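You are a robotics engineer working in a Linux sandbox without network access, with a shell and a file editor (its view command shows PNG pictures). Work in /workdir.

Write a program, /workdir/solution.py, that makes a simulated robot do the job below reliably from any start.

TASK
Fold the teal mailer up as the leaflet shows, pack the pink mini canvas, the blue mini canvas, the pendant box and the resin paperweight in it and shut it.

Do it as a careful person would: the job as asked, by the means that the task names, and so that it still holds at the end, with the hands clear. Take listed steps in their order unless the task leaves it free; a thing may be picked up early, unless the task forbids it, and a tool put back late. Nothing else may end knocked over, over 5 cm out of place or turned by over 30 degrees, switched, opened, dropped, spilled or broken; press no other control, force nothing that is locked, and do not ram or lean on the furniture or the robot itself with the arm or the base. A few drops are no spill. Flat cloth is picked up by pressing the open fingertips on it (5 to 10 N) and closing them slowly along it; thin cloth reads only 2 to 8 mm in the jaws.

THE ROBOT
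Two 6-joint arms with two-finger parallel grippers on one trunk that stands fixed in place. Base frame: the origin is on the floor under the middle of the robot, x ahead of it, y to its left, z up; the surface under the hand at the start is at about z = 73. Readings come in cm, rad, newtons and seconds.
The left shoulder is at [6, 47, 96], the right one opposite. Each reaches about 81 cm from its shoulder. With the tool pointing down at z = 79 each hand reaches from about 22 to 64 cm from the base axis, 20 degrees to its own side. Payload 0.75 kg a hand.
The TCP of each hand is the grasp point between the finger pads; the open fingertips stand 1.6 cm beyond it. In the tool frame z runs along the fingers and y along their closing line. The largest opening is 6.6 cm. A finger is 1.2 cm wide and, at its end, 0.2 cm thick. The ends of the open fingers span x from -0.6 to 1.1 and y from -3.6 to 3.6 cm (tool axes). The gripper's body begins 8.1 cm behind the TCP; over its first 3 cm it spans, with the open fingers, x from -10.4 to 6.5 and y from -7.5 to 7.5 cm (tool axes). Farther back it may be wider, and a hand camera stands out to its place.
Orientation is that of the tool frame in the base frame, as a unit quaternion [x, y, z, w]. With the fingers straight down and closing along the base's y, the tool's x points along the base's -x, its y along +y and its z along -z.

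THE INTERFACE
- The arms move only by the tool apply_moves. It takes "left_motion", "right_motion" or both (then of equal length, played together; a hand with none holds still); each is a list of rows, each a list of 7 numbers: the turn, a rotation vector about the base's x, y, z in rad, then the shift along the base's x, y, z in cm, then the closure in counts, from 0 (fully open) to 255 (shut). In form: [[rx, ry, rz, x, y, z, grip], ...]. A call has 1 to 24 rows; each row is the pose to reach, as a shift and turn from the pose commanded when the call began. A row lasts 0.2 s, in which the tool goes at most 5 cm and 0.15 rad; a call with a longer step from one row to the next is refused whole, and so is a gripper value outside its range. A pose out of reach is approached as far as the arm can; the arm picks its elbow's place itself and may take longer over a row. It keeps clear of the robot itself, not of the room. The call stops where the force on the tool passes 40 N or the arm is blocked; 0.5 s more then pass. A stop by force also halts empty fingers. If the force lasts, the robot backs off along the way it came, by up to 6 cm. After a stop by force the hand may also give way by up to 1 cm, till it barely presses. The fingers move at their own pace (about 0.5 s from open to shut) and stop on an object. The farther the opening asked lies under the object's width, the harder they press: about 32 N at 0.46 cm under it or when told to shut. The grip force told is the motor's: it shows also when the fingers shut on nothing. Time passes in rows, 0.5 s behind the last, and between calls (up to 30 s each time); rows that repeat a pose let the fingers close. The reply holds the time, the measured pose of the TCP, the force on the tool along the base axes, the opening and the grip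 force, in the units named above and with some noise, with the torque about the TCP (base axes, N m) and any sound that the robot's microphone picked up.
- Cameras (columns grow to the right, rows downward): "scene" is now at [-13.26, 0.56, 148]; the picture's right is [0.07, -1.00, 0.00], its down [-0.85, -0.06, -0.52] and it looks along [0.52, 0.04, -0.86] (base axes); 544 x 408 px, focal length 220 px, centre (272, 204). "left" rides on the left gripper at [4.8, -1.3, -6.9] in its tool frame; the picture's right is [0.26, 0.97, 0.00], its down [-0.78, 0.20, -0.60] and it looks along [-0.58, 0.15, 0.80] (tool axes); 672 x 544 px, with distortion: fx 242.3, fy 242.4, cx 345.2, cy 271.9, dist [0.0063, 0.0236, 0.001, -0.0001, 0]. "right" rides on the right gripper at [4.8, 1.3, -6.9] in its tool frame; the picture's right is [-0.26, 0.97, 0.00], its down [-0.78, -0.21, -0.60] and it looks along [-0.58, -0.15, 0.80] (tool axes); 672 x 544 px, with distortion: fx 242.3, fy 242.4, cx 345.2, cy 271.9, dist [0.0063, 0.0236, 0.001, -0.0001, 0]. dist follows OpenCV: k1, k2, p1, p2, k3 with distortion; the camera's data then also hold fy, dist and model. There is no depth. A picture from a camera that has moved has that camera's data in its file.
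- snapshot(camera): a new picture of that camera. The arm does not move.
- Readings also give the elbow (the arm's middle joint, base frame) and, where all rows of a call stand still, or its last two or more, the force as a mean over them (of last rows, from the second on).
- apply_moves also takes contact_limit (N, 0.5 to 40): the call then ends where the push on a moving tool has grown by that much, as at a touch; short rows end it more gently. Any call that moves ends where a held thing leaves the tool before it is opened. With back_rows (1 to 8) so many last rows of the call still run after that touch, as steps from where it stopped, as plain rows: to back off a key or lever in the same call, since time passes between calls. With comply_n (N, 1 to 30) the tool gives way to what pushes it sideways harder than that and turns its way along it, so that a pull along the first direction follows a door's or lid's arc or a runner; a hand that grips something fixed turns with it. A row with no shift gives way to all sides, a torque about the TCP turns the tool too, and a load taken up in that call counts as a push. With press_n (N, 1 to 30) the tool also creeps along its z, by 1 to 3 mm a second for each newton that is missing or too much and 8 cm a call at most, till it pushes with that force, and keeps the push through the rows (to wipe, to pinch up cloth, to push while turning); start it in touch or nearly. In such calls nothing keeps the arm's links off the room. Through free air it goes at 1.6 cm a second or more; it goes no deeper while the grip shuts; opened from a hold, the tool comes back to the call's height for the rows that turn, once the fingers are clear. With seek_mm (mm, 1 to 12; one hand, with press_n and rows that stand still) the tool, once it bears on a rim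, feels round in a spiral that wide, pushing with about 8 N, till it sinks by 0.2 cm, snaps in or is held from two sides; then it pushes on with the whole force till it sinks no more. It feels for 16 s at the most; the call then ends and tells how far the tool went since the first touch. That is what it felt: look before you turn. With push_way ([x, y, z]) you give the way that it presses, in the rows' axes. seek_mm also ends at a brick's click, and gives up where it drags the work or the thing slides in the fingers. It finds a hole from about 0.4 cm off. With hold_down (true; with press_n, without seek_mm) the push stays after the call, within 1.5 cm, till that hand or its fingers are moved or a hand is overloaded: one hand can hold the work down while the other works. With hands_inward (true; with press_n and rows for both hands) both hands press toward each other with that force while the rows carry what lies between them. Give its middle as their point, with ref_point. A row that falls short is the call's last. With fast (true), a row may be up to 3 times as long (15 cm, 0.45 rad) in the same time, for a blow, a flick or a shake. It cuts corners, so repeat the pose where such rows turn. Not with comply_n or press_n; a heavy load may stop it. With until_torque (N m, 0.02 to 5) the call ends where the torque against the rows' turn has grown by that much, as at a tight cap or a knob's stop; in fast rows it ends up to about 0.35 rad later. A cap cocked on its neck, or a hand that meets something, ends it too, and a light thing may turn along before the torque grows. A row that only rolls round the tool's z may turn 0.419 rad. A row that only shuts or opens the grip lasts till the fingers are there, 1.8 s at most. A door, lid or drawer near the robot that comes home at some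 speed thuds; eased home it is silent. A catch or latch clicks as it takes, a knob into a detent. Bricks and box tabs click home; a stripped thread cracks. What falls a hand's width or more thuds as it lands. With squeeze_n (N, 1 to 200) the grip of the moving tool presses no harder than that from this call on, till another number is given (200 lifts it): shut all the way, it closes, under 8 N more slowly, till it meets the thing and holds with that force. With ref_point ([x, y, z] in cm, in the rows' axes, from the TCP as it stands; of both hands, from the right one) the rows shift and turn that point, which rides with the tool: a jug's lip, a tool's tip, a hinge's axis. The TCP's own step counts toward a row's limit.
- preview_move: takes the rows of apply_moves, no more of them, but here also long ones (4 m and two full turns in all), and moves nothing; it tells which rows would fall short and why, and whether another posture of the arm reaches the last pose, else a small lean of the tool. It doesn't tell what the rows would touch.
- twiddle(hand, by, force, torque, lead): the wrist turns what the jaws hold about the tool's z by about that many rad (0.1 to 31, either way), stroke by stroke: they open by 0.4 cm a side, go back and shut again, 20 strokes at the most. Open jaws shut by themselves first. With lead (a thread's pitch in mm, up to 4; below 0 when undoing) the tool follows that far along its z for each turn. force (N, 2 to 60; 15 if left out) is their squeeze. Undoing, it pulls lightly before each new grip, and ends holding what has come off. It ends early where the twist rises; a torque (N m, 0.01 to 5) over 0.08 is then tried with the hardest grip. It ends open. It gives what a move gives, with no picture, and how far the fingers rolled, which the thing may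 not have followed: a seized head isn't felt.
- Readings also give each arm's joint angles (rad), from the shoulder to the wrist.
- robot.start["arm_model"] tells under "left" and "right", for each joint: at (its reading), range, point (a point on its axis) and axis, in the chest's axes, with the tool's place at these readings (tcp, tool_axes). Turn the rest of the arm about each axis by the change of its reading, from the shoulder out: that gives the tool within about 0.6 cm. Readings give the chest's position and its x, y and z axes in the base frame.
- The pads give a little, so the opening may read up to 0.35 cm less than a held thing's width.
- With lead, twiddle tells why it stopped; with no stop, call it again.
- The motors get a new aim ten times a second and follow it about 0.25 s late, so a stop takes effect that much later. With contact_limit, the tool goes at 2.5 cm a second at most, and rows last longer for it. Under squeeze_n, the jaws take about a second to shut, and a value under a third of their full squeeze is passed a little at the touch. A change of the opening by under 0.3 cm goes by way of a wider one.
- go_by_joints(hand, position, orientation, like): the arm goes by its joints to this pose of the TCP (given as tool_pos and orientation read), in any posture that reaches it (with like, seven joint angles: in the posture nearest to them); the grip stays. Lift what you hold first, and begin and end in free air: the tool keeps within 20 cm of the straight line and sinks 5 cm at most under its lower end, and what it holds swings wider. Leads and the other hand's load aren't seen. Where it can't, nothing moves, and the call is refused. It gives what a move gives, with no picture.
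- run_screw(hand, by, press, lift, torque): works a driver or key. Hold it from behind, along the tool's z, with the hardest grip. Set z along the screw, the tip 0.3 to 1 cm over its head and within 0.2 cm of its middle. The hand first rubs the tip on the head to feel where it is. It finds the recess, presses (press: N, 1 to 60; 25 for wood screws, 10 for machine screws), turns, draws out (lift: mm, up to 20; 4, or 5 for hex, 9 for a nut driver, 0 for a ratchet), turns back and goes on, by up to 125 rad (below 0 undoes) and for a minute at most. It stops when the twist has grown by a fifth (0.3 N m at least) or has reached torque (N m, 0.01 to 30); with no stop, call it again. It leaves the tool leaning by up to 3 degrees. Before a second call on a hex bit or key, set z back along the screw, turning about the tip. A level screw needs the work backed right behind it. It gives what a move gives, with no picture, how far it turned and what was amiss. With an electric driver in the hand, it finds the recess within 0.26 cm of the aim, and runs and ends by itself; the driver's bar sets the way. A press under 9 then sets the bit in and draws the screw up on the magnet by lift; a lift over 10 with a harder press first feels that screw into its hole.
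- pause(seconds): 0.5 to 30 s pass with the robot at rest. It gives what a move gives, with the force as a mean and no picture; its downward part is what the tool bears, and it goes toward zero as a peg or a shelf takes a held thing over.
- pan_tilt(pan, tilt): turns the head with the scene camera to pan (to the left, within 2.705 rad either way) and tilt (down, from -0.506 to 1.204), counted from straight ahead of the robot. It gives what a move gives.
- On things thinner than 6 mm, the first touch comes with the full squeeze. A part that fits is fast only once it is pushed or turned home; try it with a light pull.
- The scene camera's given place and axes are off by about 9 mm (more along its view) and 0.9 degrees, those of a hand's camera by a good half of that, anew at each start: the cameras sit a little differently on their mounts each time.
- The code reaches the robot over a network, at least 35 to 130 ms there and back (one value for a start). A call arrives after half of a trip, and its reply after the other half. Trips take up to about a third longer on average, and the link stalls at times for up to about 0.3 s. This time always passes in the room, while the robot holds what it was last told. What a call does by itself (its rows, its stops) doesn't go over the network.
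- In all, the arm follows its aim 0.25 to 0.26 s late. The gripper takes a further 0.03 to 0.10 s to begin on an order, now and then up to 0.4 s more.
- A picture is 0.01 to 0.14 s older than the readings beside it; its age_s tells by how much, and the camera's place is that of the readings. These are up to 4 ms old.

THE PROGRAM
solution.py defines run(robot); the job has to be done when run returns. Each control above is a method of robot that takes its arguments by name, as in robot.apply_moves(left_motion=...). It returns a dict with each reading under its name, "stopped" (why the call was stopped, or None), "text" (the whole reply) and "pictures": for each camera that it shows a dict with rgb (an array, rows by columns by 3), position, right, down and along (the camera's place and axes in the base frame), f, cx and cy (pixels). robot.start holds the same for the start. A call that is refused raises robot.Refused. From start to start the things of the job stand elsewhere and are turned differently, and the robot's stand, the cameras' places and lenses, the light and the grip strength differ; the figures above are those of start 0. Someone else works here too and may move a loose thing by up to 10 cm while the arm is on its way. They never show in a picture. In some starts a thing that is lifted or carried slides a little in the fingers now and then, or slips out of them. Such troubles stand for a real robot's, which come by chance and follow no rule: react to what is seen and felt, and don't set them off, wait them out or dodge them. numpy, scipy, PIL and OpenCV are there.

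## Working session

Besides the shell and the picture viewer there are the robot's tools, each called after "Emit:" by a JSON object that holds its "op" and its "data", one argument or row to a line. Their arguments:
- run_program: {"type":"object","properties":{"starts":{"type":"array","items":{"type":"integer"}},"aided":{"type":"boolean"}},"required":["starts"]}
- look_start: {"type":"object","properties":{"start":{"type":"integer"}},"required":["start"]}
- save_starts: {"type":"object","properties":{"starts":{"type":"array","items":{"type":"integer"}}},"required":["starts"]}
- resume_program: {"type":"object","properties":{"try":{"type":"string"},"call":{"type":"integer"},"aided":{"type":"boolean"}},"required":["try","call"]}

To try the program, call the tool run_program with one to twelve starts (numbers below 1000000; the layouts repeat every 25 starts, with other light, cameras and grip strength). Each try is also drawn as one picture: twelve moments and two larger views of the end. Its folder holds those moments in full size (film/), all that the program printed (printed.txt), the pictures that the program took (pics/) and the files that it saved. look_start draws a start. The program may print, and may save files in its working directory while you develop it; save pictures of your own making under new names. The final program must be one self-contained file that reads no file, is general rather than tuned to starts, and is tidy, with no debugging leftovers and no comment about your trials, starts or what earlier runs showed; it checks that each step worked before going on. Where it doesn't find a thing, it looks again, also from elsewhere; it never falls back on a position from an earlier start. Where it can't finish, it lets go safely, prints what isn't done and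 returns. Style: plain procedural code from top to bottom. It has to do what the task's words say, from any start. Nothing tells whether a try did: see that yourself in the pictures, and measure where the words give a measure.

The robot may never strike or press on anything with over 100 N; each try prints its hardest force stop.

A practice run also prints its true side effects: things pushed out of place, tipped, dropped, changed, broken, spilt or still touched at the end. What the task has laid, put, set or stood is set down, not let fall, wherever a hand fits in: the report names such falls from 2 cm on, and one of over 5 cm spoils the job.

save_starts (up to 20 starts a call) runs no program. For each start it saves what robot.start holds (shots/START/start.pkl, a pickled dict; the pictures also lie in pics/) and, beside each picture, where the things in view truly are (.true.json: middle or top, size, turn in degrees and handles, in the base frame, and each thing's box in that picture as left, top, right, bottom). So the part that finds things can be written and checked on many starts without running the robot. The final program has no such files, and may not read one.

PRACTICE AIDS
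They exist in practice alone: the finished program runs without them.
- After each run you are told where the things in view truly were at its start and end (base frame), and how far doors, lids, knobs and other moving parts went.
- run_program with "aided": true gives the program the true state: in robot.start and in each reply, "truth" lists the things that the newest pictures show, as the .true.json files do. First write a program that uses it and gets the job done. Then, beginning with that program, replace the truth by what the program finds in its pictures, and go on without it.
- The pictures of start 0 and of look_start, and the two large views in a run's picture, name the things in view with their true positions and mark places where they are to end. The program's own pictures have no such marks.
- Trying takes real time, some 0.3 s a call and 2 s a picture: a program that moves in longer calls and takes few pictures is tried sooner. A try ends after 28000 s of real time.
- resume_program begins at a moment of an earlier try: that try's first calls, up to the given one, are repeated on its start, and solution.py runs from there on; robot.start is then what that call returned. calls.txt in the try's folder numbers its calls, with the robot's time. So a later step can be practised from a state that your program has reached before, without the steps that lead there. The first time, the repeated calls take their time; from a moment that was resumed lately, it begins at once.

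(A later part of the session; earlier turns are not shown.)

```bash
cd /workdir/dev; wc -l p_*.py dbg.py; cat p_head.py p_model.py
```

```text
   73 p_arm.py
   63 p_finger.py
   32 p_head.py
   82 p_item.py
   81 p_item2.py
  190 p_look.py
   43 p_main.py
  242 p_model.py
  135 p_move.py
  348 p_ops.py
  187 p_pack.py
   69 p_see.py
  132 p_shut.py
  163 p_side.py
  123 dbg.py
 1963 total
import cv2
import numpy as np
from scipy.spatial.transform import Rotation as Rot

HANDS = ('left', 'right')
UP = np.array([0.0, 0.0, 1.0])
S = {}


def unit(v):
    return np.array(v, float) / np.linalg.norm(v)


def turn_about(axis, degrees):
    return cv2.Rodrigues(unit(axis) * np.radians(degrees))[0]


def frame(along, closing):
    """A tool orientation with the fingers along one direction, closing as nearly as can be along another."""
    z = unit(along)
    y = unit(closing - z * (np.array(closing) @ z))
    return np.c_[np.cross(y, z), y, z]


def flat_pose(x, y, yaw):
    return pose(turn_about(UP, yaw), [x, y, TABLE])


def yaw_of(T):
    return np.degrees(np.arctan2(T[1, 0], T[0, 0]))


# ---------------------------------------------------------------- the mailer's shape
# Mailer frame: origin under the middle of the floor panel, x along the long side, y toward the lid.
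CARD = 0.28
TABLE = 73.0


def mirrored(half):
    return half + [(-x, y) for x, y in reversed(half)]


def make_panels():
    """name -> (parent, point on the crease, axis of the fold, outline in the flat blank)"""
    panels = {
        'floor': (None, None, None, mirrored([(9.82, -5.9), (9.82, 5.9)])),
        'front': ('floor', (0, -5.9), (-1, 0), mirrored([(0.4, -10.62), (0.9, -11.05), (1.08, -11.62), (9.5, -11.62), (9.5, -5.9)])),
        'back': ('floor', (0, 5.9), (1, 0), mirrored([(9.5, 5.9), (9.5, 11.7)])),
        'lid': ('back', (0, 11.7), (1, 0), mirrored([(8.67, 11.7), (8.67, 23.15)])),
        'tuck': ('lid', (0, 23.15), (1, 0), mirrored([(8.2, 23.15), (8.2, 26.1), (7.95, 27.05), (7.25, 27.85), (6.1, 28.25)])),
    }
    ear = [(9.5, 6.15), (14.5, 6.15), (14.88, 6.53), (14.88, 9.8), (12.45, 11.18), (9.5, 11.4)]
    for s, side in ((-1, 'L'), (1, 'R')):
        for name, parent, x0, outline in (
                ('fear', 'front', 9.5, [(x, -y) for x, y in ear]),
                ('bear', 'back', 9.5, ear),
                ('outer', 'floor', 9.82, [(9.82, -5.9), (15.64, -5.9), (15.64, 5.9), (9.82, 5.9)]),
                ('top', 'outer' + side, 15.64, [(15.64, -5.58), (16.32, -5.58), (16.32, 5.58), (15.64, 5.58)]),
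                ('inner', 'top' + side, 16.32, [(16.32, -5.55), (21.75, -5.35), (21.75, 5.35), (16.32, 5.55)]),
                ('wing', 'lid', 8.67, [(8.67, 11.85), (9.8, 12.12), (11.0, 12.9), (12.2, 14.35), (13.55, 16.8), (13.55, 20.7), (8.67, 22.42)])):
            panels[name + side] = (parent, (s * x0, 0), (0, -s), [(s * x, y) for x, y in outline])
    return panels


PANELS = make_panels()
NAMES = list(PANELS)
SLOTS = [[(sx * x, sy * y) for x, y in ((8.89, 1.86), (9.35, 1.86), (9.35, 4.29), (8.89, 4.29))] for sx in (-1, 1) for sy in (-1, 1)]


def make_chart():
    """A raster of the flat blank (20 cells a cm) that holds each panel's number, and points along all panel edges."""
    chart = np.full((900, 960), -1, np.int8)
    rim = []
    for k, name in enumerate(NAMES):
        for hole, outline in enumerate([PANELS[name][3]] + (SLOTS if name == 'floor' else [])):
            poly = np.array(outline, float)
            cv2.fillPoly(chart, [np.round((poly + (24, 14)) * 320).astype(np.int32)], -1 if hole else k, shift=4)
            ahead = np.roll(poly, -1, 0)
            turn = np.sign(np.sum(poly[:, 0] * ahead[:, 1] - poly[:, 1] * ahead[:, 0])) * (-1 if hole else 1)
            for a, b in zip(poly, ahead):
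                length = np.linalg.norm(b - a)
                along = (b - a) / length
                count = int(length / 0.4)
                rim += [(k, *(a + (b - a) * (i + 0.5) / count), *along, turn) for i in range(count)]
    return chart, np.array(rim)


CHART, RIM = make_chart()


def fold(angles):
    """Each panel's turn and shift in the mailer frame, for crease angles in degrees."""
    turns, shifts = {'floor': np.eye(3)}, {'floor': np.array([0, 0, CARD / 2])}
    for name in NAMES[1:]:
        parent, point, axis, _ = PANELS[name]
        turn = cv2.Rodrigues(np.array([*axis, 0.0]) * np.radians(angles.get(name, 0.0)))[0]
        point = np.array([*point, 0.0])
        turns[name] = turns[parent] @ turn
        shifts[name] = shifts[parent] + turns[parent] @ (point - turn @ point)
    return np.array([turns[n] for n in NAMES]), np.array([shifts[n] for n in NAMES])


def on_panel(angles, name, x, y, up=0.0):
    """Where the blank's point (x, y) lies in the mailer frame."""
    turns, shifts = fold(angles)
    k = NAMES.index(name)
    return turns[k] @ [x, y, up] + shifts[k]


def surface(angles):
    """Points all over the mailer, in its own frame."""
    turns, shifts = fold(angles)
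    row, col = np.mgrid[8:900:32, 12:960:32].reshape(2, -1)
    k = CHART[row, col]
    flat = np.c_[col / 20 - 24, row / 20 - 14, 0 * row][k >= 0]
    return np.einsum('ijk,ik->ij', turns[k[k >= 0]], flat) + shifts[k[k >= 0]]


def cast(shape, eye, rays):
    """The panel that each ray meets first (-1 for none)."""
    first, nearest = np.full(len(rays), -1), np.full(len(rays), np.inf)
    for k, (turn, shift) in enumerate(zip(*shape)):
        o, d = (eye - shift) @ turn, rays @ turn
        t = (np.sign(o[2]) * CARD / 2 - o[2]) / np.where(np.abs(d[:, 2]) < 1e-9, 1e-9, d[:, 2])
        col = np.clip((o[0] + t * d[:, 0] + 24) * 20 + 0.5, 0, 959).astype(int)
        row = np.clip((o[1] + t * d[:, 1] + 14) * 20 + 0.5, 0, 899).astype(int)
        hit = (CHART[row, col] == k) & (t > 0) & (t < nearest)
        first[hit], nearest[hit] = k, t[hit]
    return first


# ---------------------------------------------------------------- cameras
# A pose is a 4 x 4 matrix; a camera's columns are the picture's right, its down, its view and its place.
def pose(turn, place):
    T = np.eye(4)
    T[:3, :3], T[:3, 3] = turn, place
    return T


def nudge(v):
    return pose(cv2.Rodrigues(np.array(v[:3], float))[0], v[3:6])


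def camera_of(pic):
    u, _, vt = np.linalg.svd(np.array([pic['right'], pic['down'], pic['along']], float).T)
    return pose(u @ vt, pic['position'])


def distort(pic, x, y):
    k1, k2, p1, p2, k3 = pic.get('dist', (0, 0, 0, 0, 0))
    r = np.minimum(x * x + y * y, 6.0)
    g = 1 + r * (k1 + r * (k2 + r * k3))
    return x * g + 2 * p1 * x * y + p2 * (r + 2 * x * x), y * g + p1 * (r + 2 * y * y) + 2 * p2 * x * y


def project(pic, cam, points):
    c = (np.asarray(points, float) - cam[:3, 3]) @ cam[:3, :3]
    z = np.maximum(c[..., 2], 1e-2)
    x, y = distort(pic, c[..., 0] / z, c[..., 1] / z)
    return np.stack([pic['f'] * x + pic['cx'], pic.get('fy', pic['f']) * y + pic['cy']], -1)


def rays_of(pic, cam, pixels):
    x0, y0 = (pixels[:, 0] - pic['cx']) / pic['f'], (pixels[:, 1] - pic['cy']) / pic.get('fy', pic['f'])
    x0, y0 = np.clip(x0, -2.2, 2.2), np.clip(y0, -2.2, 2.2)
    x, y = x0, y0
    for _ in range(12):
        xd, yd = distort(pic, x, y)
        x, y = x + 0.55 * (x0 - xd), y + 0.55 * (y0 - yd)
    return np.c_[x, y, np.ones_like(x)] @ cam[:3, :3].T


def sample(image, pixels):
    pixels = np.clip(pixels, -1e4, 1e4).astype(np.float32)
    return cv2.remap(image, pixels[..., 0], pixels[..., 1], cv2.INTER_LINEAR, borderMode=cv2.BORDER_REPLICATE)


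def in_picture(pic, pixels, margin):
    h, w = pic['rgb'].shape[:2]
    return (pixels[..., 0] > margin) & (pixels[..., 0] < w - 1 - margin) & (pixels[..., 1] > margin) & (pixels[..., 1] < h - 1 - margin)


def channels(pic):
    """Adds to a picture how teal and how bright each pixel is, with the table's colour taken as white."""
    if 'teal' not in pic:
        rgb = cv2.GaussianBlur(pic['rgb'].astype(np.float32), (0, 0), 0.7)
        flat = rgb[::4, ::4].reshape(-1, 3)
        pale = flat[flat.min(1) > 0.6 * flat.max(1)]
        pale = pale[pale.sum(1) >= np.percentile(pale.sum(1), 75)] if len(pale) > 50 else flat
        pic['white'] = rgb / np.maximum(np.median(pale, 0), 60).astype(np.float32)
        pic['teal'] = (pic['white'][..., 1] + pic['white'][..., 2]) / 2 - pic['white'][..., 0]
        pic['light'], pic['bright'] = pic['white'].mean(2), pic['white'].max(2)
        pic['is_teal'] = (pic['teal'] > 0.05) & (pic['teal'] > 0.35 * pic['light'])
    return pic


# ---------------------------------------------------------------- fitting the mailer to a picture
def rim_points(shape, eye, rim):
    """Points on the panels' edges, on the face that the eye sees, and the edges' directions."""
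    k = rim[:, 0].astype(int)
    turns, shifts = shape[0][k], shape[1][k]
    face = np.sign(np.einsum('ij,ij->i', eye - shifts, turns[:, :, 2]))
    points = np.einsum('ijk,ik->ij', turns, np.c_[rim[:, 1:3], face * CARD / 2]) + shifts
    return points, np.einsum('ijk,ik->ij', turns[:, :, :2], rim[:, 3:5]), face


def outline_in(pic, cam, angles):
    """The edge points that lie on the mailer's outline in this picture, clear of the dark fingers, with their pixels and outward normals."""
    shape = fold(angles)
    points, along, face = rim_points(shape, cam[:3, 3], RIM)
    uv = project(pic, cam, points)
    step = project(pic, cam, points + 0.05 * along) - uv
    scale = np.linalg.norm(step, axis=1) + 1e-9
    normal = np.c_[-step[:, 1], step[:, 0]] / scale[:, None] * (face * RIM[:, 5])[:, None]
    keep = in_picture(pic, uv, 6) & ((points - cam[:3, 3]) @ cam[:3, 2] > 1) & (scale > 0.03)
    for off, want in ((-1.5, RIM[:, 0]), (2.0, -1), (4.0, -1)):
        keep &= cast(shape, cam[:3, 3], rays_of(pic, cam, uv + off * normal)) == want
    keep &= sample(pic['bright'], np.array([uv + off * normal for off in (3, 6, 10)])).max(0) > 0.3
    return RIM[keep], uv[keep], normal[keep]


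def find_edges(pic, uv, normal, reach):
    """Along each normal, the nearest step from teal to something pale. Gives its offset and whether there is one."""
    offs = np.arange(-reach - 7, reach + 8.0)
    line = uv[:, None] + offs[None, :, None] * normal[:, None]
    teal, light = sample(pic['teal'], line), sample(pic['light'], line)
    inside = sample(pic['is_teal'].astype(np.float32), line) > 0.5
    drop = np.zeros_like(teal)
    drop[:, 1:-1] = teal[:, :-2] - teal[:, 2:]
    mid = np.arange(7, len(offs) - 7)
    pale = np.max([light[:, mid + i] - np.maximum(teal[:, mid + i], 0) for i in (2, 4, 7)], 0)
    good = ((drop[:, mid] >= drop[:, mid - 1]) & (drop[:, mid] > drop[:, mid + 1]) & (drop[:, mid] > 0.2 * teal[:, mid - 3])
            & inside[:, mid - 3] & (teal[:, mid + 3] < 0.45 * teal[:, mid - 3]) & (pale > 0.33) & in_picture(pic, line[:, mid], 3))
    best = mid[np.argmin(np.where(good, np.abs(offs[mid]), 1e3), 1)]
    rows = np.arange(len(uv))
    a, b, c = (drop[rows, best + i] for i in (-1, 0, 1))
    return offs[best] + np.clip(0.5 * (a - c) / np.minimum(a - 2 * b + c, -1e-6), -0.5, 0.5), good.any(1)


def fit_view(pic, view, slack, angles, loose, reaches, start=None):
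    """Moves the camera and the loose creases till the outline matches the picture.
    view: offsets -> the camera in the mailer frame; slack: the doubts of these offsets; loose: crease -> doubt in degrees.
    Gives the offsets, the angles and how many outline points matched, of how many."""
    channels(pic)
    free, n = list(loose), len(slack)
    doubt = np.r_[slack, [loose[name] for name in free]]

    def state(v):
        w = v * doubt
        return view(w[:n]), {**angles, **{name: angles.get(name, 0.0) + d for name, d in zip(free, w[n:])}}

    v, matched, total = np.zeros(len(doubt)), 0, 0
    if start is not None:
        v[:n] = start / doubt[:n]
    for reach in reaches:
        rim, uv, normal = outline_in(pic, *state(v))
        total = len(rim)
        off, found = find_edges(pic, uv, normal, reach) if total >= 8 else (None, [])
        if np.sum(found) < 8:
            return np.zeros(n), angles, 0, total
        rim, goal, normal = rim[found], (uv + off[:, None] * normal)[found], normal[found]

        def miss(u):
            c, a = state(u)
            return np.sum((project(pic, c, rim_points(fold(a), c[:3, 3], rim)[0]) - goal) * normal, 1)

        for _ in range(3):
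            e = miss(v)
            J = np.array([(miss(v + 1e-3 * d) - e) / 1e-3 for d in np.eye(len(v))]).T
            width = max(0.7, reach / 4)
            w = 0.3 / width ** 2 / (1 + (e / width) ** 2)
            v = v - np.linalg.solve(J.T @ (J * w[:, None]) + np.eye(len(v)), J.T @ (w * e) + v)
        matched = int(np.sum(np.abs(miss(v)) < 1.3))
    return (v * doubt)[:n], state(v)[1], matched, total
```

```bash
cd /workdir/dev; cat p_finger.py p_arm.py p_move.py
```

```text
# ---------------------------------------------------------------- where the hand camera sits on the hand
# Two straight edges of a shut finger in the tool frame (a point at the tip, and the slopes dx/dz and dy/dz) and the tip's own edge.
FINGER = [0.844, 0.195, 1.64, -0.208, -0.416, -0.127, -0.007, 0.35, -0.095]


def finger_edges(opening, shape=FINGER):
    """Short pieces (start, end) along the fingers' outlines, each with a point inside the finger."""
    x1, y1, z1, dx1, dy1, x0, y0, dx0, dy0 = shape
    pieces = []
    for s in (-1, 1):
        def at(x, y, z):
            return [x, s * (opening / 2 + y), z]
        for d in np.linspace(0.35, 4.0, 16):
            inside = at(0.25, 0.1 * d, z1 - d)
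            pieces.append([at(x1 - dx1 * e, y1 - dy1 * e, z1 - e) for e in (d, d + 0.1)] + [inside])
            pieces.append([at(x0 - dx0 * e, y0 - dy0 * e, z1 - e) for e in (d, d + 0.1)] + [inside])
        for f in np.linspace(0.25, 0.7, 8):
            pieces.append([at(x0 + (x1 - x0) * e, 0.0, z1) for e in (f, f + 0.05)] + [at(0.25, 0.2, z1 - 1)])
    return np.array(pieces)


def finger_steps(pic, mount, pieces, reach):
    """Where the dark fingers end along the normals of the pieces: pixels, normals, and whether it is clear there."""
    a, b, inside = project(pic, mount, pieces).transpose(1, 0, 2)
    normal = (b - a)[:, ::-1] * (1, -1) / np.linalg.norm(b - a, axis=1)[:, None]
    normal *= np.sign(np.sum(normal * (a - inside), 1))[:, None]
    offs = np.arange(-reach - 3, reach + 4.0)
    top = sample(channels(pic)['bright'], a[:, None] + offs[None, :, None] * normal[:, None])
    mid = np.arange(3, len(offs) - 3)
    rise = np.zeros_like(top)
    rise[:, 1:-1] = top[:, 2:] - top[:, :-2]
    good = ((rise[:, mid] >= rise[:, mid - 1]) & (rise[:, mid] > rise[:, mid + 1]) & (top[:, mid - 3] < 0.33)
            & (top[:, mid + 3] > 1.7 * top[:, mid - 3]) & (top[:, mid + 3] > 0.33) & (rise[:, mid] > 0.06))
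    best = mid[np.argmin(np.where(good, np.abs(offs[mid]), 1e3), 1)]
    p, q, r = (rise[np.arange(len(a)), best + i] for i in (-1, 0, 1))
    off = offs[best] + np.clip(0.5 * (p - r) / np.minimum(p - 2 * q + r, -1e-6), -0.5, 0.5)
    return a + off[:, None] * normal, normal, good.any(1)


def fit_mount(pic, mount, opening):
    """The camera's true pose in the tool frame, from the open fingers' outlines; and the share of them that matched."""
    pieces = finger_edges(opening)
    doubt = np.array([0.01, 0.01, 0.01, 0.4, 0.4, 0.4])
    v = np.zeros(6)
    for reach in (45, 30, 20, 12, 6, 4, 3):
        goal, normal, found = finger_steps(pic, mount @ nudge(v * doubt), pieces, reach)

        def miss(u):
            return np.sum((project(pic, mount @ nudge(u * doubt), pieces[:, 0]) - goal) * normal, 1)[found]

        for _ in range(4):
            e = miss(v)
            J = np.array([(miss(v + 1e-3 * d) - e) / 1e-3 for d in np.eye(6)]).T
            width = max(0.6, reach / 4)
            w = 0.5 / width ** 2 / (1 + (e / width) ** 2)
            v = v - np.linalg.solve(J.T @ (J * w[:, None]) + np.eye(6), J.T @ (w * e) + v)
    return mount @ nudge(v * doubt), np.sum(np.abs(miss(v)) < 1.2) / len(pieces)


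def nominal_mount(hand):
    s = 1 if hand == 'left' else -1
    along, right = np.array([-0.577, 0.153 * s, 0.802]), np.array([0.256 * s, 0.967, 0.0])
    return camera_of({'right': right, 'down': np.cross(along, right), 'along': along, 'position': [4.8, -1.28 * s, -6.93]})
# ---------------------------------------------------------------- the arm's geometry
JOINTS = [0, 1, 3, 4, 5, 6]


def arm_chain(model, chest):
    """Joint readings, points, axes and limits, and the tool's pose at these readings, in the base frame."""
    u, _, vt = np.linalg.svd(np.array(model['tool_axes'], float).T)
    axes = np.array(model['axis'], float)[JOINTS]
    return {'at': np.array(model['at'])[JOINTS], 'points': np.array(model['point'])[JOINTS] + chest,
            'axes': axes / np.linalg.norm(axes, axis=1)[:, None], 'range': np.array(model['range'])[JOINTS],
            'tool': pose(u @ vt, np.array(model['tcp']) + chest)}


def forward(chain, q):
    """The tool's pose at the joint angles q, and the joints' axes and points."""
    T, axes, points = np.eye(4), [], []
    for axis, point, angle in zip(chain['axes'], chain['points'], q - chain['at']):
        axes.append(T[:3, :3] @ axis)
        points.append(T[:3, :3] @ point + T[:3, 3])
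        turn = cv2.Rodrigues(axis * angle)[0]
        T = T @ pose(turn, point - turn @ point)
    return T @ chain['tool'], np.array(axes), np.array(points)


def jacobian(T, axes, points):
    return np.r_[axes.T, np.cross(axes, T[:3, 3] - points).T]


def gap(goal, T):
    """The turn and the shift that take T to the goal."""
    return np.r_[Rot.from_matrix(goal[:3, :3] @ T[:3, :3].T).as_rotvec(), goal[:3, 3] - T[:3, 3]]


def inverse(chain, goal, q):
    """Joint angles near q for a pose, and by how many cm they miss it."""
    weight = np.array([20, 20, 20, 1, 1, 1.0])
    for _ in range(40):
        T, axes, points = forward(chain, q)
        e, J = gap(goal, T) * weight, jacobian(T, axes, points) * weight[:, None]
        if np.linalg.norm(e) < 2e-3:
            break
        dq = np.linalg.solve(J.T @ J + 0.3 * np.eye(6), J.T @ e)
        q = np.clip(q + dq / max(1, np.abs(dq).max() / 0.3), chain['range'][:, 0], chain['range'][:, 1])
    return q, np.linalg.norm(e)


def postures_for(chain, goal):
    """The two elbow-up postures for a pose; the wrist bends one way in the first and the other way in the second."""
    wrist = goal[:3, 3] - 20 * goal[:3, 2] - chain['points'][0]
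    free = {**chain, 'range': np.r_[chain['range'][:3], [(-9, 9)] * 3]}
    seed = np.array([-np.arctan2(wrist[1], wrist[0]), 0.2, 1.5, 0, 1.4, 0])
    for roll in (0, -2, 2):
        q, miss = inverse(free, goal, seed + [0, 0, 0, 0, 0, roll])
        if miss < 0.05:
            break
    both = [q, np.r_[q[:3], q[3] + np.pi, -q[4], q[5] + np.pi]]
    return [np.clip((p + np.pi) % (2 * np.pi) - np.pi, *chain['range'].T) for p in sorted(both, key=lambda p: -p[4])]


def follow(chain, q, poses):
    """How ill a way through these poses suits the arm when it starts in the posture q (under 1 is good)."""
    T, worst = poses[0], 0
    for goal in poses:
        for T in between(T, goal, 8, 0.3):
            ahead, miss = inverse(chain, T, q)
            room = np.minimum(ahead - chain['range'][:, 0], chain['range'][:, 1] - ahead).min()
            stretch = np.linalg.norm(T[:3, 3] - 20 * T[:3, 2] - chain['points'][1])
            worst = max(worst, miss + 6 * max(0, 0.2 - room) + max(0, np.abs(ahead - q).max() - 0.6)
                        + 0.25 * max(0, 24 - stretch, stretch - 58.5) + 0.08 * abs(ahead[3]) + 0.03 * abs(ahead[5]))
            if worst > 6:
                return worst
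            q = ahead
    return worst
# ---------------------------------------------------------------- moving the hands
def counts(opening):
    return int(np.clip(round(255 * (1 - opening / 6.6)), 0, 255))


def note(reply):
    if 'left_tool_pos' in reply:
        S['now'] = reply
        S['clicks'] += sum(line.count('click') for line in reply['text'].split('\n') if line.startswith('heard'))
    return reply


def read_pose(hand):
    return pose(Rot.from_quat(S['now'][hand + '_orientation']).as_matrix(), S['now'][hand + '_tool_pos'])


def true_pose(hand):
    """The reading, corrected by what the hand's camera has shown."""
    T = read_pose(hand)
    return pose(T[:3, :3] @ S['twist'][hand], T[:3, 3] + S['shift'][hand])


def joints(hand):
    return np.array(S['now'][hand + '_joint angles'])[JOINTS]


def as_read(hand, T):
    """What the readings say when the tool truly is at T."""
    return pose(T[:3, :3] @ S['twist'][hand].T, T[:3, 3] - S['shift'][hand])


def between(T, goal, step, turn):
    g = gap(goal, T)
    n = int(max(np.linalg.norm(g[3:]) / step, np.linalg.norm(g[:3]) / turn)) + 1
    return [pose(cv2.Rodrigues(g[:3] * i / n)[0] @ T[:3, :3], T[:3, 3] + g[3:] * i / n) for i in range(1, n + 1)]


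def rebase(hand):
    """Takes the hand's present miss as an error to be made up, not as a load."""
    S['aim'][hand] = inverse(S['chain'][hand], read_pose(hand), joints(hand))[0]


def commands_through(hand, way, step, turn, led):
    """The poses to command, a row apart, for a way of (pose, grip) points. Each joint may be led by its dead band."""
    chain, q, lead, band = S['chain'][hand], S['aim'][hand], S['lead'][hand], S['band'][hand]
    T = forward(chain, q)[0]
    last = forward(chain, q + lead)[0]
    out = [(last, S['grip'][hand])]
    for goal, grip in way:
        S['grip'][hand] = S['grip'][hand] if grip is None else grip
        for T in between(T, as_read(hand, goal), step, turn):
            ahead = inverse(chain, T, q)[0]
            q, lead = ahead, np.clip(lead + 12 * led * (ahead - q), -band, band)
            lead = np.clip(q + lead, *chain['range'].T) - q
            out += [(C, S['grip'][hand]) for C in between(out[-1][0], forward(chain, q + lead)[0], 4.8, 0.145)]
    S['aim'][hand], S['lead'][hand] = q, lead
    return out


def play(ways, step=3.5, turn=0.125, touching=False, led=True, **options):
    """Takes one or both hands through their ways. A hand that is touching keeps its aim, so it presses but does not wind up."""
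    plans = {hand: commands_through(hand, way, step, turn, led) for hand, way in ways.items()}
    count = max(len(plan) for plan in plans.values())
    plans = {hand: plan + plan[-1:] * (count - len(plan)) for hand, plan in plans.items()}
    for i in range(0, count - 1, 24):
        motions = {hand + '_motion': [[*map(float, gap(C, plan[i][0])), grip] for C, grip in plan[i + 1:i + 25]] for hand, plan in plans.items()}
        reply = note(S['robot'].apply_moves(**motions, **options))
        short = 'out of reach' in reply['text']
        if reply['stopped'] or short:
            break
    for hand in HANDS:
        if reply['stopped'] or (short and hand in plans):
            S['lead'][hand] = np.zeros(6)
        if reply['stopped'] or (hand in plans and (short or not touching)):
            rebase(hand)
    return not (reply['stopped'] or short)


def move(hand, *goals, grip=None, **options):
    return play({hand: [(goal, grip) for goal in goals]}, **options)


def aim_of(hand):
    T = forward(S['chain'][hand], S['aim'][hand])[0]
    return pose(T[:3, :3] @ S['twist'][hand], T[:3, 3] + S['shift'][hand])


def settle(hand, goal, near=0.2, tries=2):
    """Corrects the hand's pose in free air till it is near the goal."""
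    for _ in range(tries):
        g = gap(goal, true_pose(hand))
        if np.linalg.norm(g[3:]) < near and np.linalg.norm(g[:3]) < 0.12 * near:
            break
        move(hand, goal)
    return np.linalg.norm(gap(goal, true_pose(hand))[3:])


def shifted(T, by):
    return pose(T[:3, :3], T[:3, 3] + by)


def tip_of(finger=0, opening=6.6):
    """A fingertip in the tool frame: finger is -1 or 1 for one of them, 0 for the middle between them."""
    return np.array([0.36, finger * opening / 2, 1.64])


def at(point, turn, tip):
    """The tool's pose that puts the tip at a point, both point and turn being given in the mailer frame."""
    return S['mailer'] @ pose(turn, np.array(point, float) - turn @ tip)


def where(hand, tip):
    """The tip's place in the mailer frame."""
    return (np.linalg.inv(S['mailer']) @ true_pose(hand) @ [*tip, 1])[:3]


def wait(seconds):
    note(S['robot'].pause(seconds=seconds))


def snapshot(camera):
    return note(S['robot'].snapshot(camera=camera))['pictures'][camera]


def begin(robot):
    S.update(robot=robot, now=robot.start, grip={h: 0 for h in HANDS}, twist={h: np.eye(3) for h in HANDS},
             shift={h: np.zeros(3) for h in HANDS}, angles={}, mount={}, usual={h: np.eye(3) for h in HANDS},
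             looked={}, clicks=0)
    S['chain'] = {h: arm_chain(robot.start['arm_model'][h], np.array(robot.start['chest position'])) for h in HANDS}
    S.update(aim={}, lead={h: np.zeros(6) for h in HANDS}, band={h: np.radians([0.15, 1.15, 0.4, 0.2, 0.35, 0.15]) for h in HANDS})
    for hand in HANDS:
        rebase(hand)
        S['mount'][hand] = fit_mount(robot.start['pictures'][hand], nominal_mount(hand), robot.start[hand + '_grip_width'])[0]
```

```bash
cd /workdir/dev; cat p_look.py p_side.py
```

```text
# ---------------------------------------------------------------- getting about
PARK = {'left': pose(frame(-UP, [0, 1, 0]), [31, 62, 104]), 'right': pose(frame(-UP, [0, 1, 0]), [30, -45, 103])}
# Points on the outside of a hand, in the tool frame: its fingers, their rail, the camera, the box behind and the wrist.
HAND = np.array([(x, y, z) for xs, ys, z in (((0.4,), (-3.5, 0, 3.5), 1.7), ((0,), (-5.5, 0, 5.5), -3), ((-2, 2), (-7.5, -2.5, 2.5, 7.5), -8),
                                             ((6.5,), (-2, 2), -7), ((-6.5, -11), (-2, 2), -9), ((-2.5, 2.5), (-2.5, 2.5), -16), ((-2.5, 2.5), (-2.5, 2.5), -22))
                 for x in xs for y in ys])


def sine(degrees):
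    return np.sin(np.radians(degrees))


def cosine(degrees):
    return np.cos(np.radians(degrees))


def wrap(degrees):
    return (degrees + 180) % 360 - 180


def plan_posture(hand, poses):
    """How ill a way through these poses suits the arm at best, and the posture in which to begin it."""
    chain, way = S['chain'][hand], [as_read(hand, T) for T in poses]
    plans = [(follow(chain, q, way) + 0.15 * (q[4] * S['aim'][hand][4] < 0), q) for q in postures_for(chain, way[0])]
    return min(plans, key=lambda plan: plan[0])


def strain(hand, poses):
    return plan_posture(hand, poses)[0]


def raised(T, height):
    return shifted(T, UP * max(0, height - T[2, 3]))


def swing(hand, q):
    """Goes through free air to a posture, joint by joint."""
    T = forward(S['chain'][hand], q)[0]
    try:
        note(S['robot'].go_by_joints(hand=hand, position=T[:3, 3].tolist(), orientation=Rot.from_matrix(T[:3, :3]).as_quat().tolist(),
                                     like=np.insert(q, 2, 0).tolist()))
    except S['robot'].Refused:
        return False
    S['lead'][hand] = np.zeros(6)
    rebase(hand)
    return True


def passing_height(T):
    """How high the tool must be, at this place and so turned, for the hand to pass over the mailer."""
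    if 'mailer' not in S:
        return TABLE
    card = surface(S['angles']) @ S['mailer'][:3, :3].T + S['mailer'][:3, 3]
    hand = HAND @ T[:3, :3].T
    near = np.linalg.norm(card[:, None, :2] - T[:2, 3] - hand[:, :2], axis=2) < 4
    return np.where(near, card[:, 2:] + 3.5 - hand[:, 2], TABLE).max()


def travel(hand, goal, height=TABLE + 9, grip=None, then=()):
    """Goes up, across by the joints and down to the goal, in the posture that suits the poses to follow.
    Keeps above the mailer and above the given height. Tells whether the hand got there."""
    chain = S['chain'][hand]
    up, over = (raised(T, max(height, passing_height(T))) for T in (aim_of(hand), goal))
    end = plan_posture(hand, [over, goal, *then])[1]
    start = inverse(chain, as_read(hand, up), S['aim'][hand])[0]
    if start[4] * end[4] > 0 and min(abs(start[4]), abs(end[4])) > 0.15:
        count = int(np.abs(end - start).max() / 0.11) + 1
        way = [forward(chain, start + (end - start) * i / count)[0] for i in range(count + 1)]
        way = [pose(T[:3, :3] @ S['twist'][hand], T[:3, 3] + S['shift'][hand]) for T in way]
        need = [max(height - 1, passing_height(T)) for T in way]
        way = [raised(T, max(need[max(i - 1, 0):i + 2])) for i, T in enumerate(way)]
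        if play({hand: [(way[0], None)] + [(T, grip) for T in way[1:] + [goal]]}, step=4.5, turn=0.14):
            return True
        if S['now']['stopped']:
            return False
    height = max(height + 3, TABLE + 9 + surface(S['angles'])[:, 2].max())
    move(hand, raised(aim_of(hand), height), step=4.5)
    while end[1] > -0.8 and (np.c_[HAND, np.ones(len(HAND))] @ forward(chain, end)[0][2]).min() < height - 4:
        end[1] -= 0.04
    swing(hand, end)
    return np.abs(joints(hand) - end).max() < 0.5 and move(hand, over, goal, grip=grip, step=4.5)


def park(hand):
    if np.linalg.norm(true_pose(hand)[:3, 3] - PARK[hand][:3, 3]) > 4:
        travel(hand, PARK[hand], TABLE + 12)


# ---------------------------------------------------------------- keeping track of the mailer
def look(hand, loose=None, wide=1, astray=0.25):
    """Takes a picture with a hand's camera and corrects the mailer's pose, its loose creases and the hand's own pose.
    wide scales the doubt about the mailer's pose, astray is that about the hand's place. Tells whether the mailer was recognised."""
    pic, read, before = snapshot(hand), read_pose(hand), S['mailer']
    unsure = 1.3 + min(1.2, 0.5 * np.abs(joints(hand) - S['looked'][hand]).max()) if hand in S['looked'] else 3.5

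    def slack(wide, astray):
        return np.r_[0.05 * wide, 1.2 * wide, 1.2 * wide, [np.radians(unsure + astray)] * 3, astray, astray, 0.15 + astray / 3]

    def poses(w):
        return before @ nudge([0, 0, *w[:3], 0]), pose(read[:3, :3] @ S['usual'][hand] @ cv2.Rodrigues(w[3:6])[0], read[:3, 3] + w[6:])

    def view(w):
        M, T = poses(w)
        return np.linalg.inv(M) @ T @ S['mount'][hand]

    w, angles, matched, total = fit_hand_view(pic, view, slack(wide, astray), S['angles'], loose or {}, max(wide, 2 * astray))
    if matched < max(25, 0.7 * total):
        other = seek_in_view(pic, view, slack(wide, 1.6 * astray) if astray > 1 else slack(3.5, astray), S['angles'], loose or {})
        if other[2] > 1.2 * matched + 10 and other[2] / other[3] > matched / max(total, 1) + 0.12:
            w, angles, matched, total = other
    S['fit'] = pic, view(w), angles, matched, total, w
    if matched < max(18, 0.4 * total) or np.abs(w / slack(wide, astray))[3:].max() > 4:
        return False
    S['angles'], (S['mailer'], T) = angles, poses(w)
    S['twist'][hand], S['shift'][hand] = read[:3, :3].T @ T[:3, :3], w[6:]
    S['usual'][hand] = S['usual'][hand] @ cv2.Rodrigues(w[3:6] * (0.3 if hand in S['looked'] else 1))[0]
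    S['looked'][hand] = joints(hand)
    return True


def overview():
    """A pose from which the left hand's camera sees the mailer."""
    x, y = S['mailer'][:2, 3]
    height = 27 if S['angles'].get('back', 0) > 20 and S['angles'].get('lid', 0) < 60 else 17
    return pose(frame(-UP, [0, 1, 0]), [np.clip(x - 5, 30, 48), max(y, 5), TABLE + height])


def find_mailer(loose=None):
    """Finds the mailer afresh: roughly with the head's camera, then with the left hand's."""
    for pan, tilt in ((0.45, 0.95), (0.1, 1.0), (0.75, 0.9)):
        park('left')
        note(S['robot'].pan_tilt(pan=pan, tilt=tilt))
        T = mailer_in_scene(snapshot('scene'), S['angles'])
        if T is None:
            continue
        S['mailer'] = T
        travel('left', overview(), TABLE + 17)
        if look('left', loose, 3):
            error = wrap(yaw_of(T) - yaw_of(S['mailer']))
            if abs(error) < 8:
                turn = true_pose('left')[:3, :3]
                S['twist']['left'] = S['usual']['left'] = S['twist']['left'] @ turn.T @ turn_about(UP, error) @ turn
                look('left', loose)
            return True
    return False


def see_mailer(loose=None, wide=2):
    """Looks for the mailer from where the left hand is, then from above, then afresh."""
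    return look('left', loose, wide) or (travel('left', overview(), TABLE + 17) and look('left', loose, wide)) or find_mailer(loose)


def apart(T, U):
    """How far two poses lie from each other, in cm; five degrees count as one."""
    return np.linalg.norm(gap(T, U) * [12, 12, 12, 1, 1, 1])


def come_to(way_of, loose, grip=0):
    """Brings the left hand to the first pose of a way, and looks at the mailer from there.
    way_of gives the way, which is worked out anew if the mailer is not where it was thought to be."""
    sought = False
    for _ in range(4):
        way = way_of()
        if strain('left', way) > 3.5:
            return False
        there = travel('left', way[0], grip=grip, then=way[1:])
        if there and (look('left', loose, 0.8) or sought):
            if apart(way_of()[0], way[0]) < 4:
                return True
        else:
            sought = find_mailer(loose)
    return False


def pinch(hand, T):
    """Shuts the fingers at a pose. Tells whether they then hold card."""
    settle(hand, T)
    move(hand, *[T] * 4, grip=255, squeeze_n=200, touching=True)
    return has_card(hand)


def has_card(hand):
    return 0.08 < S['now'][hand + '_grip_width'] < 0.7


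def unpinch(hand, opening=4.0):
    move(hand, *[aim_of(hand)] * 2, grip=counts(opening), squeeze_n=200, touching=True)
    rebase(hand)


# ---------------------------------------------------------------- the side walls
SIDE_STATIONS = {'R': (41, 28, 90), 'L': (40.5, 28.5, -129)}


def tipped(side, slope):
    """The mailer's pose when it is tipped up on a side wall's crease."""
    out = outward(side)
    turn = turn_about(np.cross(UP, out), slope)
    return S['mailer'] @ pose(turn, out * 9.82 - turn @ out * 9.82)


def crease_sides():
    """Tips the mailer up on each side wall in turn, so that both then stand off the table."""
    goal, onward = flat_pose(39, 41.5, 86), flat_pose(*SIDE_STATIONS['R'])
    if not station(39, 41.5, 86, 9):
        return False
    s = better_way_round(lambda s: [on_flap(FRONT, s, 80, 8.5)] + carried(s, goal, 0))
    if not take_flap(FRONT, 'front', s):
        return False
    slide(s, goal, 0)
    grasp = np.linalg.inv(S['mailer']) @ on_flap(FRONT, s, angle_of('front'))
    for side in 'RL':
        if has_card('left') and angle_of('outer' + side) < 14:
            move('left', *[tipped(side, a) @ grasp for a in np.linspace(0, 68, 13)[1:]], touching=True, turn=0.09)
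            wait(20)
            move('left', *[tipped(side, a) @ grasp for a in np.linspace(68, 0, 12)[1:]], touching=True, turn=0.09)
            S['angles']['outer' + side] = 30
    if has_card('left'):
        slide(s, onward, 0)
    leave_front(s)
    return see_mailer({'front': 3, 'outerR': 18, 'outerL': 18}) and min(angle_of('outerR'), angle_of('outerL')) > 12


def on_wing(side, gap=0.0):
    turns, shifts = fold(S['angles'])
    k, out = NAMES.index('lid'), outward(side)
    away = out * cosine(24) + np.array([0, sine(24), 0])
    return at(turns[k] @ (np.array([8.9 * out[0], 18.5, 0]) + gap * away) + shifts[k], turns[k] @ frame(-away, -out[0] * UP), tip_of())


def hold_lid(side):
    """Pinches the lid with the right hand, across a wing's crease. Tells whether the hand holds it."""
    if not travel('right', on_wing(side, 9), TABLE + 14, grip=0, then=[on_wing(side)]):
        return False
    settle('right', on_wing(side, 9))
    if not look('right', {'back': 1, 'lid': 1}, 0.1, 1.5):
        return False
    move('right', on_wing(side, 7), on_wing(side))
    S['held'] = np.linalg.inv(S['mailer']) @ on_wing(side), angle_of('back'), S['mailer']
    return pinch('right', on_wing(side))


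def lean_lid(to):
    """Turns the held lid about the back wall's crease."""
    grasp, start, M = S['held']
    turn = turn_about([1, 0, 0], to - start)
    crease = np.array([0, 5.9, CARD / 2])
    S['angles']['back'] = min(to, 86)
    move('right', shifted(M @ pose(turn, crease - turn @ crease) @ grasp, -0.8 * UP), touching=True, turn=0.06)


def leave_lid():
    unpinch('right', 6.6)
    T = aim_of('right')
    move('right', shifted(T, -9 * T[:3, 2]), shifted(T, -14 * T[:3, 2] + 5 * UP))


def pitched(out, lean, pitch):
    """The tool's turn across a side wall, with its camera toward the lid and its wrist pitched toward the front."""
    return rolled(out, int(out[0]), lean) @ turn_about([0, 1, 0], pitch)


def corner(finger=0, opening=6.6):
    return np.array([-0.2, finger * opening / 2, 1.64])


def by_side(side, x, y, z, lean, pitch=28, opening=0.0):
    """The tool's pose and grip that put the inner fingertip at a point beside a side wall."""
    out = outward(side)
    return at(out * x + [0, y, z], pitched(out, lean, pitch), corner(-int(out[0]), opening)), counts(opening)


def astride(side, z, pitch):
    return at(outward(side) * 9.55 + [0, 4.2, z], pitched(outward(side), 0, pitch), corner())


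def roll_side(side):
    """Pushes a side flap upright with the shut fingers, then opens them astride the wall and rolls its inner half down over the ears."""
    start = angle_of('outer' + side)

    def under(a):
        return by_side(side, 9.3 + 12.2 * cosine(a), 2.5 + a / 50, max(12.2 * sine(a) - 2.4, 1.0), -25 - a / 10, 10 + a / 5)

    def round_top(d):
        return by_side(side, 9.82 + 2.3 * cosine(d) + 0.25 * sine(d), 4, 5.96 + 2.3 * sine(d) - 0.25 * cosine(d), -32)

    def across(t, lean):
        r = np.interp(t, (30, 65), (3.6, 5.2))
        x, z = 9.14 - r * cosine(t) - 0.2 * sine(t), 5.96 - r * sine(t) + 0.2 * cosine(t)
        return by_side(side, x, 4, z, lean, opening=(9.9 - x) / cosine(lean) if lean < 0 else (9.9 - x) * cosine(lean) + (5.96 - z) * sine(lean))

    soft = {'touching': True, 'squeeze_n': 14, 'step': 0.5, 'turn': 0.06}
    play({'left': [by_side(side, 22.8, 2.5, 8, -27, 10), by_side(side, 22.8, 2.5, max(12.2 * sine(start) - 3.8, 1.0), -27, 10)]})
    play({'left': [under(a) for a in np.linspace(start - 3, 65, 6)]}, step=2, touching=True)
    play({'left': [round_top(d) for d in (90, 110, 130, 150, 165)]}, step=1.2, touching=True)
    play({'left': [by_side(side, x, 4, z, lean, opening=w) for x, z, lean, w in ((7, 7.4, -20, 3), (5.8, 7.5, -20, 5.2), (5.8, 7.5, -28, 5.2))]},
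         step=0.7, turn=0.08, touching=True)
    play({'left': [across(*a) for a in ((-20, -28), (-20, -28), (-10, -20), (0, -12), (10, -4), (20, 4), (32, 9), (44, 9))]}, **soft)
    play({'left': [across(*a) for a in ((52, 6), (60, 3), (66, 0), (66, 0))]}, **soft)
    move('left', astride(side, 0.9, 28), touching=True, step=0.5, turn=0.05)
    move('left', *[aim_of('left')] * 5, grip=255, squeeze_n=200, touching=True)


def press_home(side):
    """Presses the doubled wall down with the fingers' rail while they squeeze it and let go again, so that its tabs find their slots."""
    def lower(*stops):
        move('left', *[astride(side, z, pitch) for z, pitch in stops for _ in range(2)], touching=True, step=0.5, turn=0.05)

    move('left', *[aim_of('left')] * 3, grip=255, squeeze_n=4, touching=True)
    lower((2.2, 40), (1.7, 45), (1.0, 47))
    move('left', *[aim_of('left')] * 5, grip=255, squeeze_n=22, touching=True)
    move('left', *[aim_of('left')] * 4, grip=counts(2.2), squeeze_n=200, touching=True)
    lower((0.6, 47))
    lower((2.5, 40))


def close_side(side):
    """Folds a side wall over the ears while the right hand holds the lid. Tells whether its tabs clicked home."""
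    outer, other = 'outer' + side, 'R' if side == 'L' else 'L'

    def way():
        return [by_side(side, 22.5, 2.5, 11, -27, 10)[0], by_side(side, 12, 4, 8, -32)[0], astride(side, 1, 47)]

    if not (station(*SIDE_STATIONS[side], 2) and come_to(way, {outer: 12, 'back': 2 if angle_of('outer' + other) > 80 else 6}, 255)):
        return False
    clicks = S['clicks']
    if hold_lid(other):
        lean_lid(85)
        look('left', {outer: 4, 'back': 2, 'lid': 2}, 0.8)
        roll_side(side)
        if angle_of('outer' + other) < 80:
            lean_lid(94)
        for _ in range(3):
            if not 0.5 < S['now']['left_grip_width'] < 1.4:
                break
            press_home(side)
            if S['clicks'] >= clicks + 2:
                break
            move('left', astride(side, 1.6, 28), touching=True, step=0.5, turn=0.05)
            move('left', *[aim_of('left')] * 5, grip=255, squeeze_n=200, touching=True)
        unpinch('left', 3.0)
        leave_lid()
        move('left', astride(side, 3.5, 25), astride(side, 9, 25))
        S['angles'].update({'fear' + side: 90, 'bear' + side: 90})
    else:
        leave_lid()
    if S['clicks'] > clicks:
        S['angles'].update({outer: 90, 'top' + side: 82, 'inner' + side: 98, 'back': 85, 'front': 87})
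        return see_mailer({'lid': 3})
    see_mailer({outer: 60, 'top' + side: 42, 'inner' + side: 60, 'back': 6})
    return False
```

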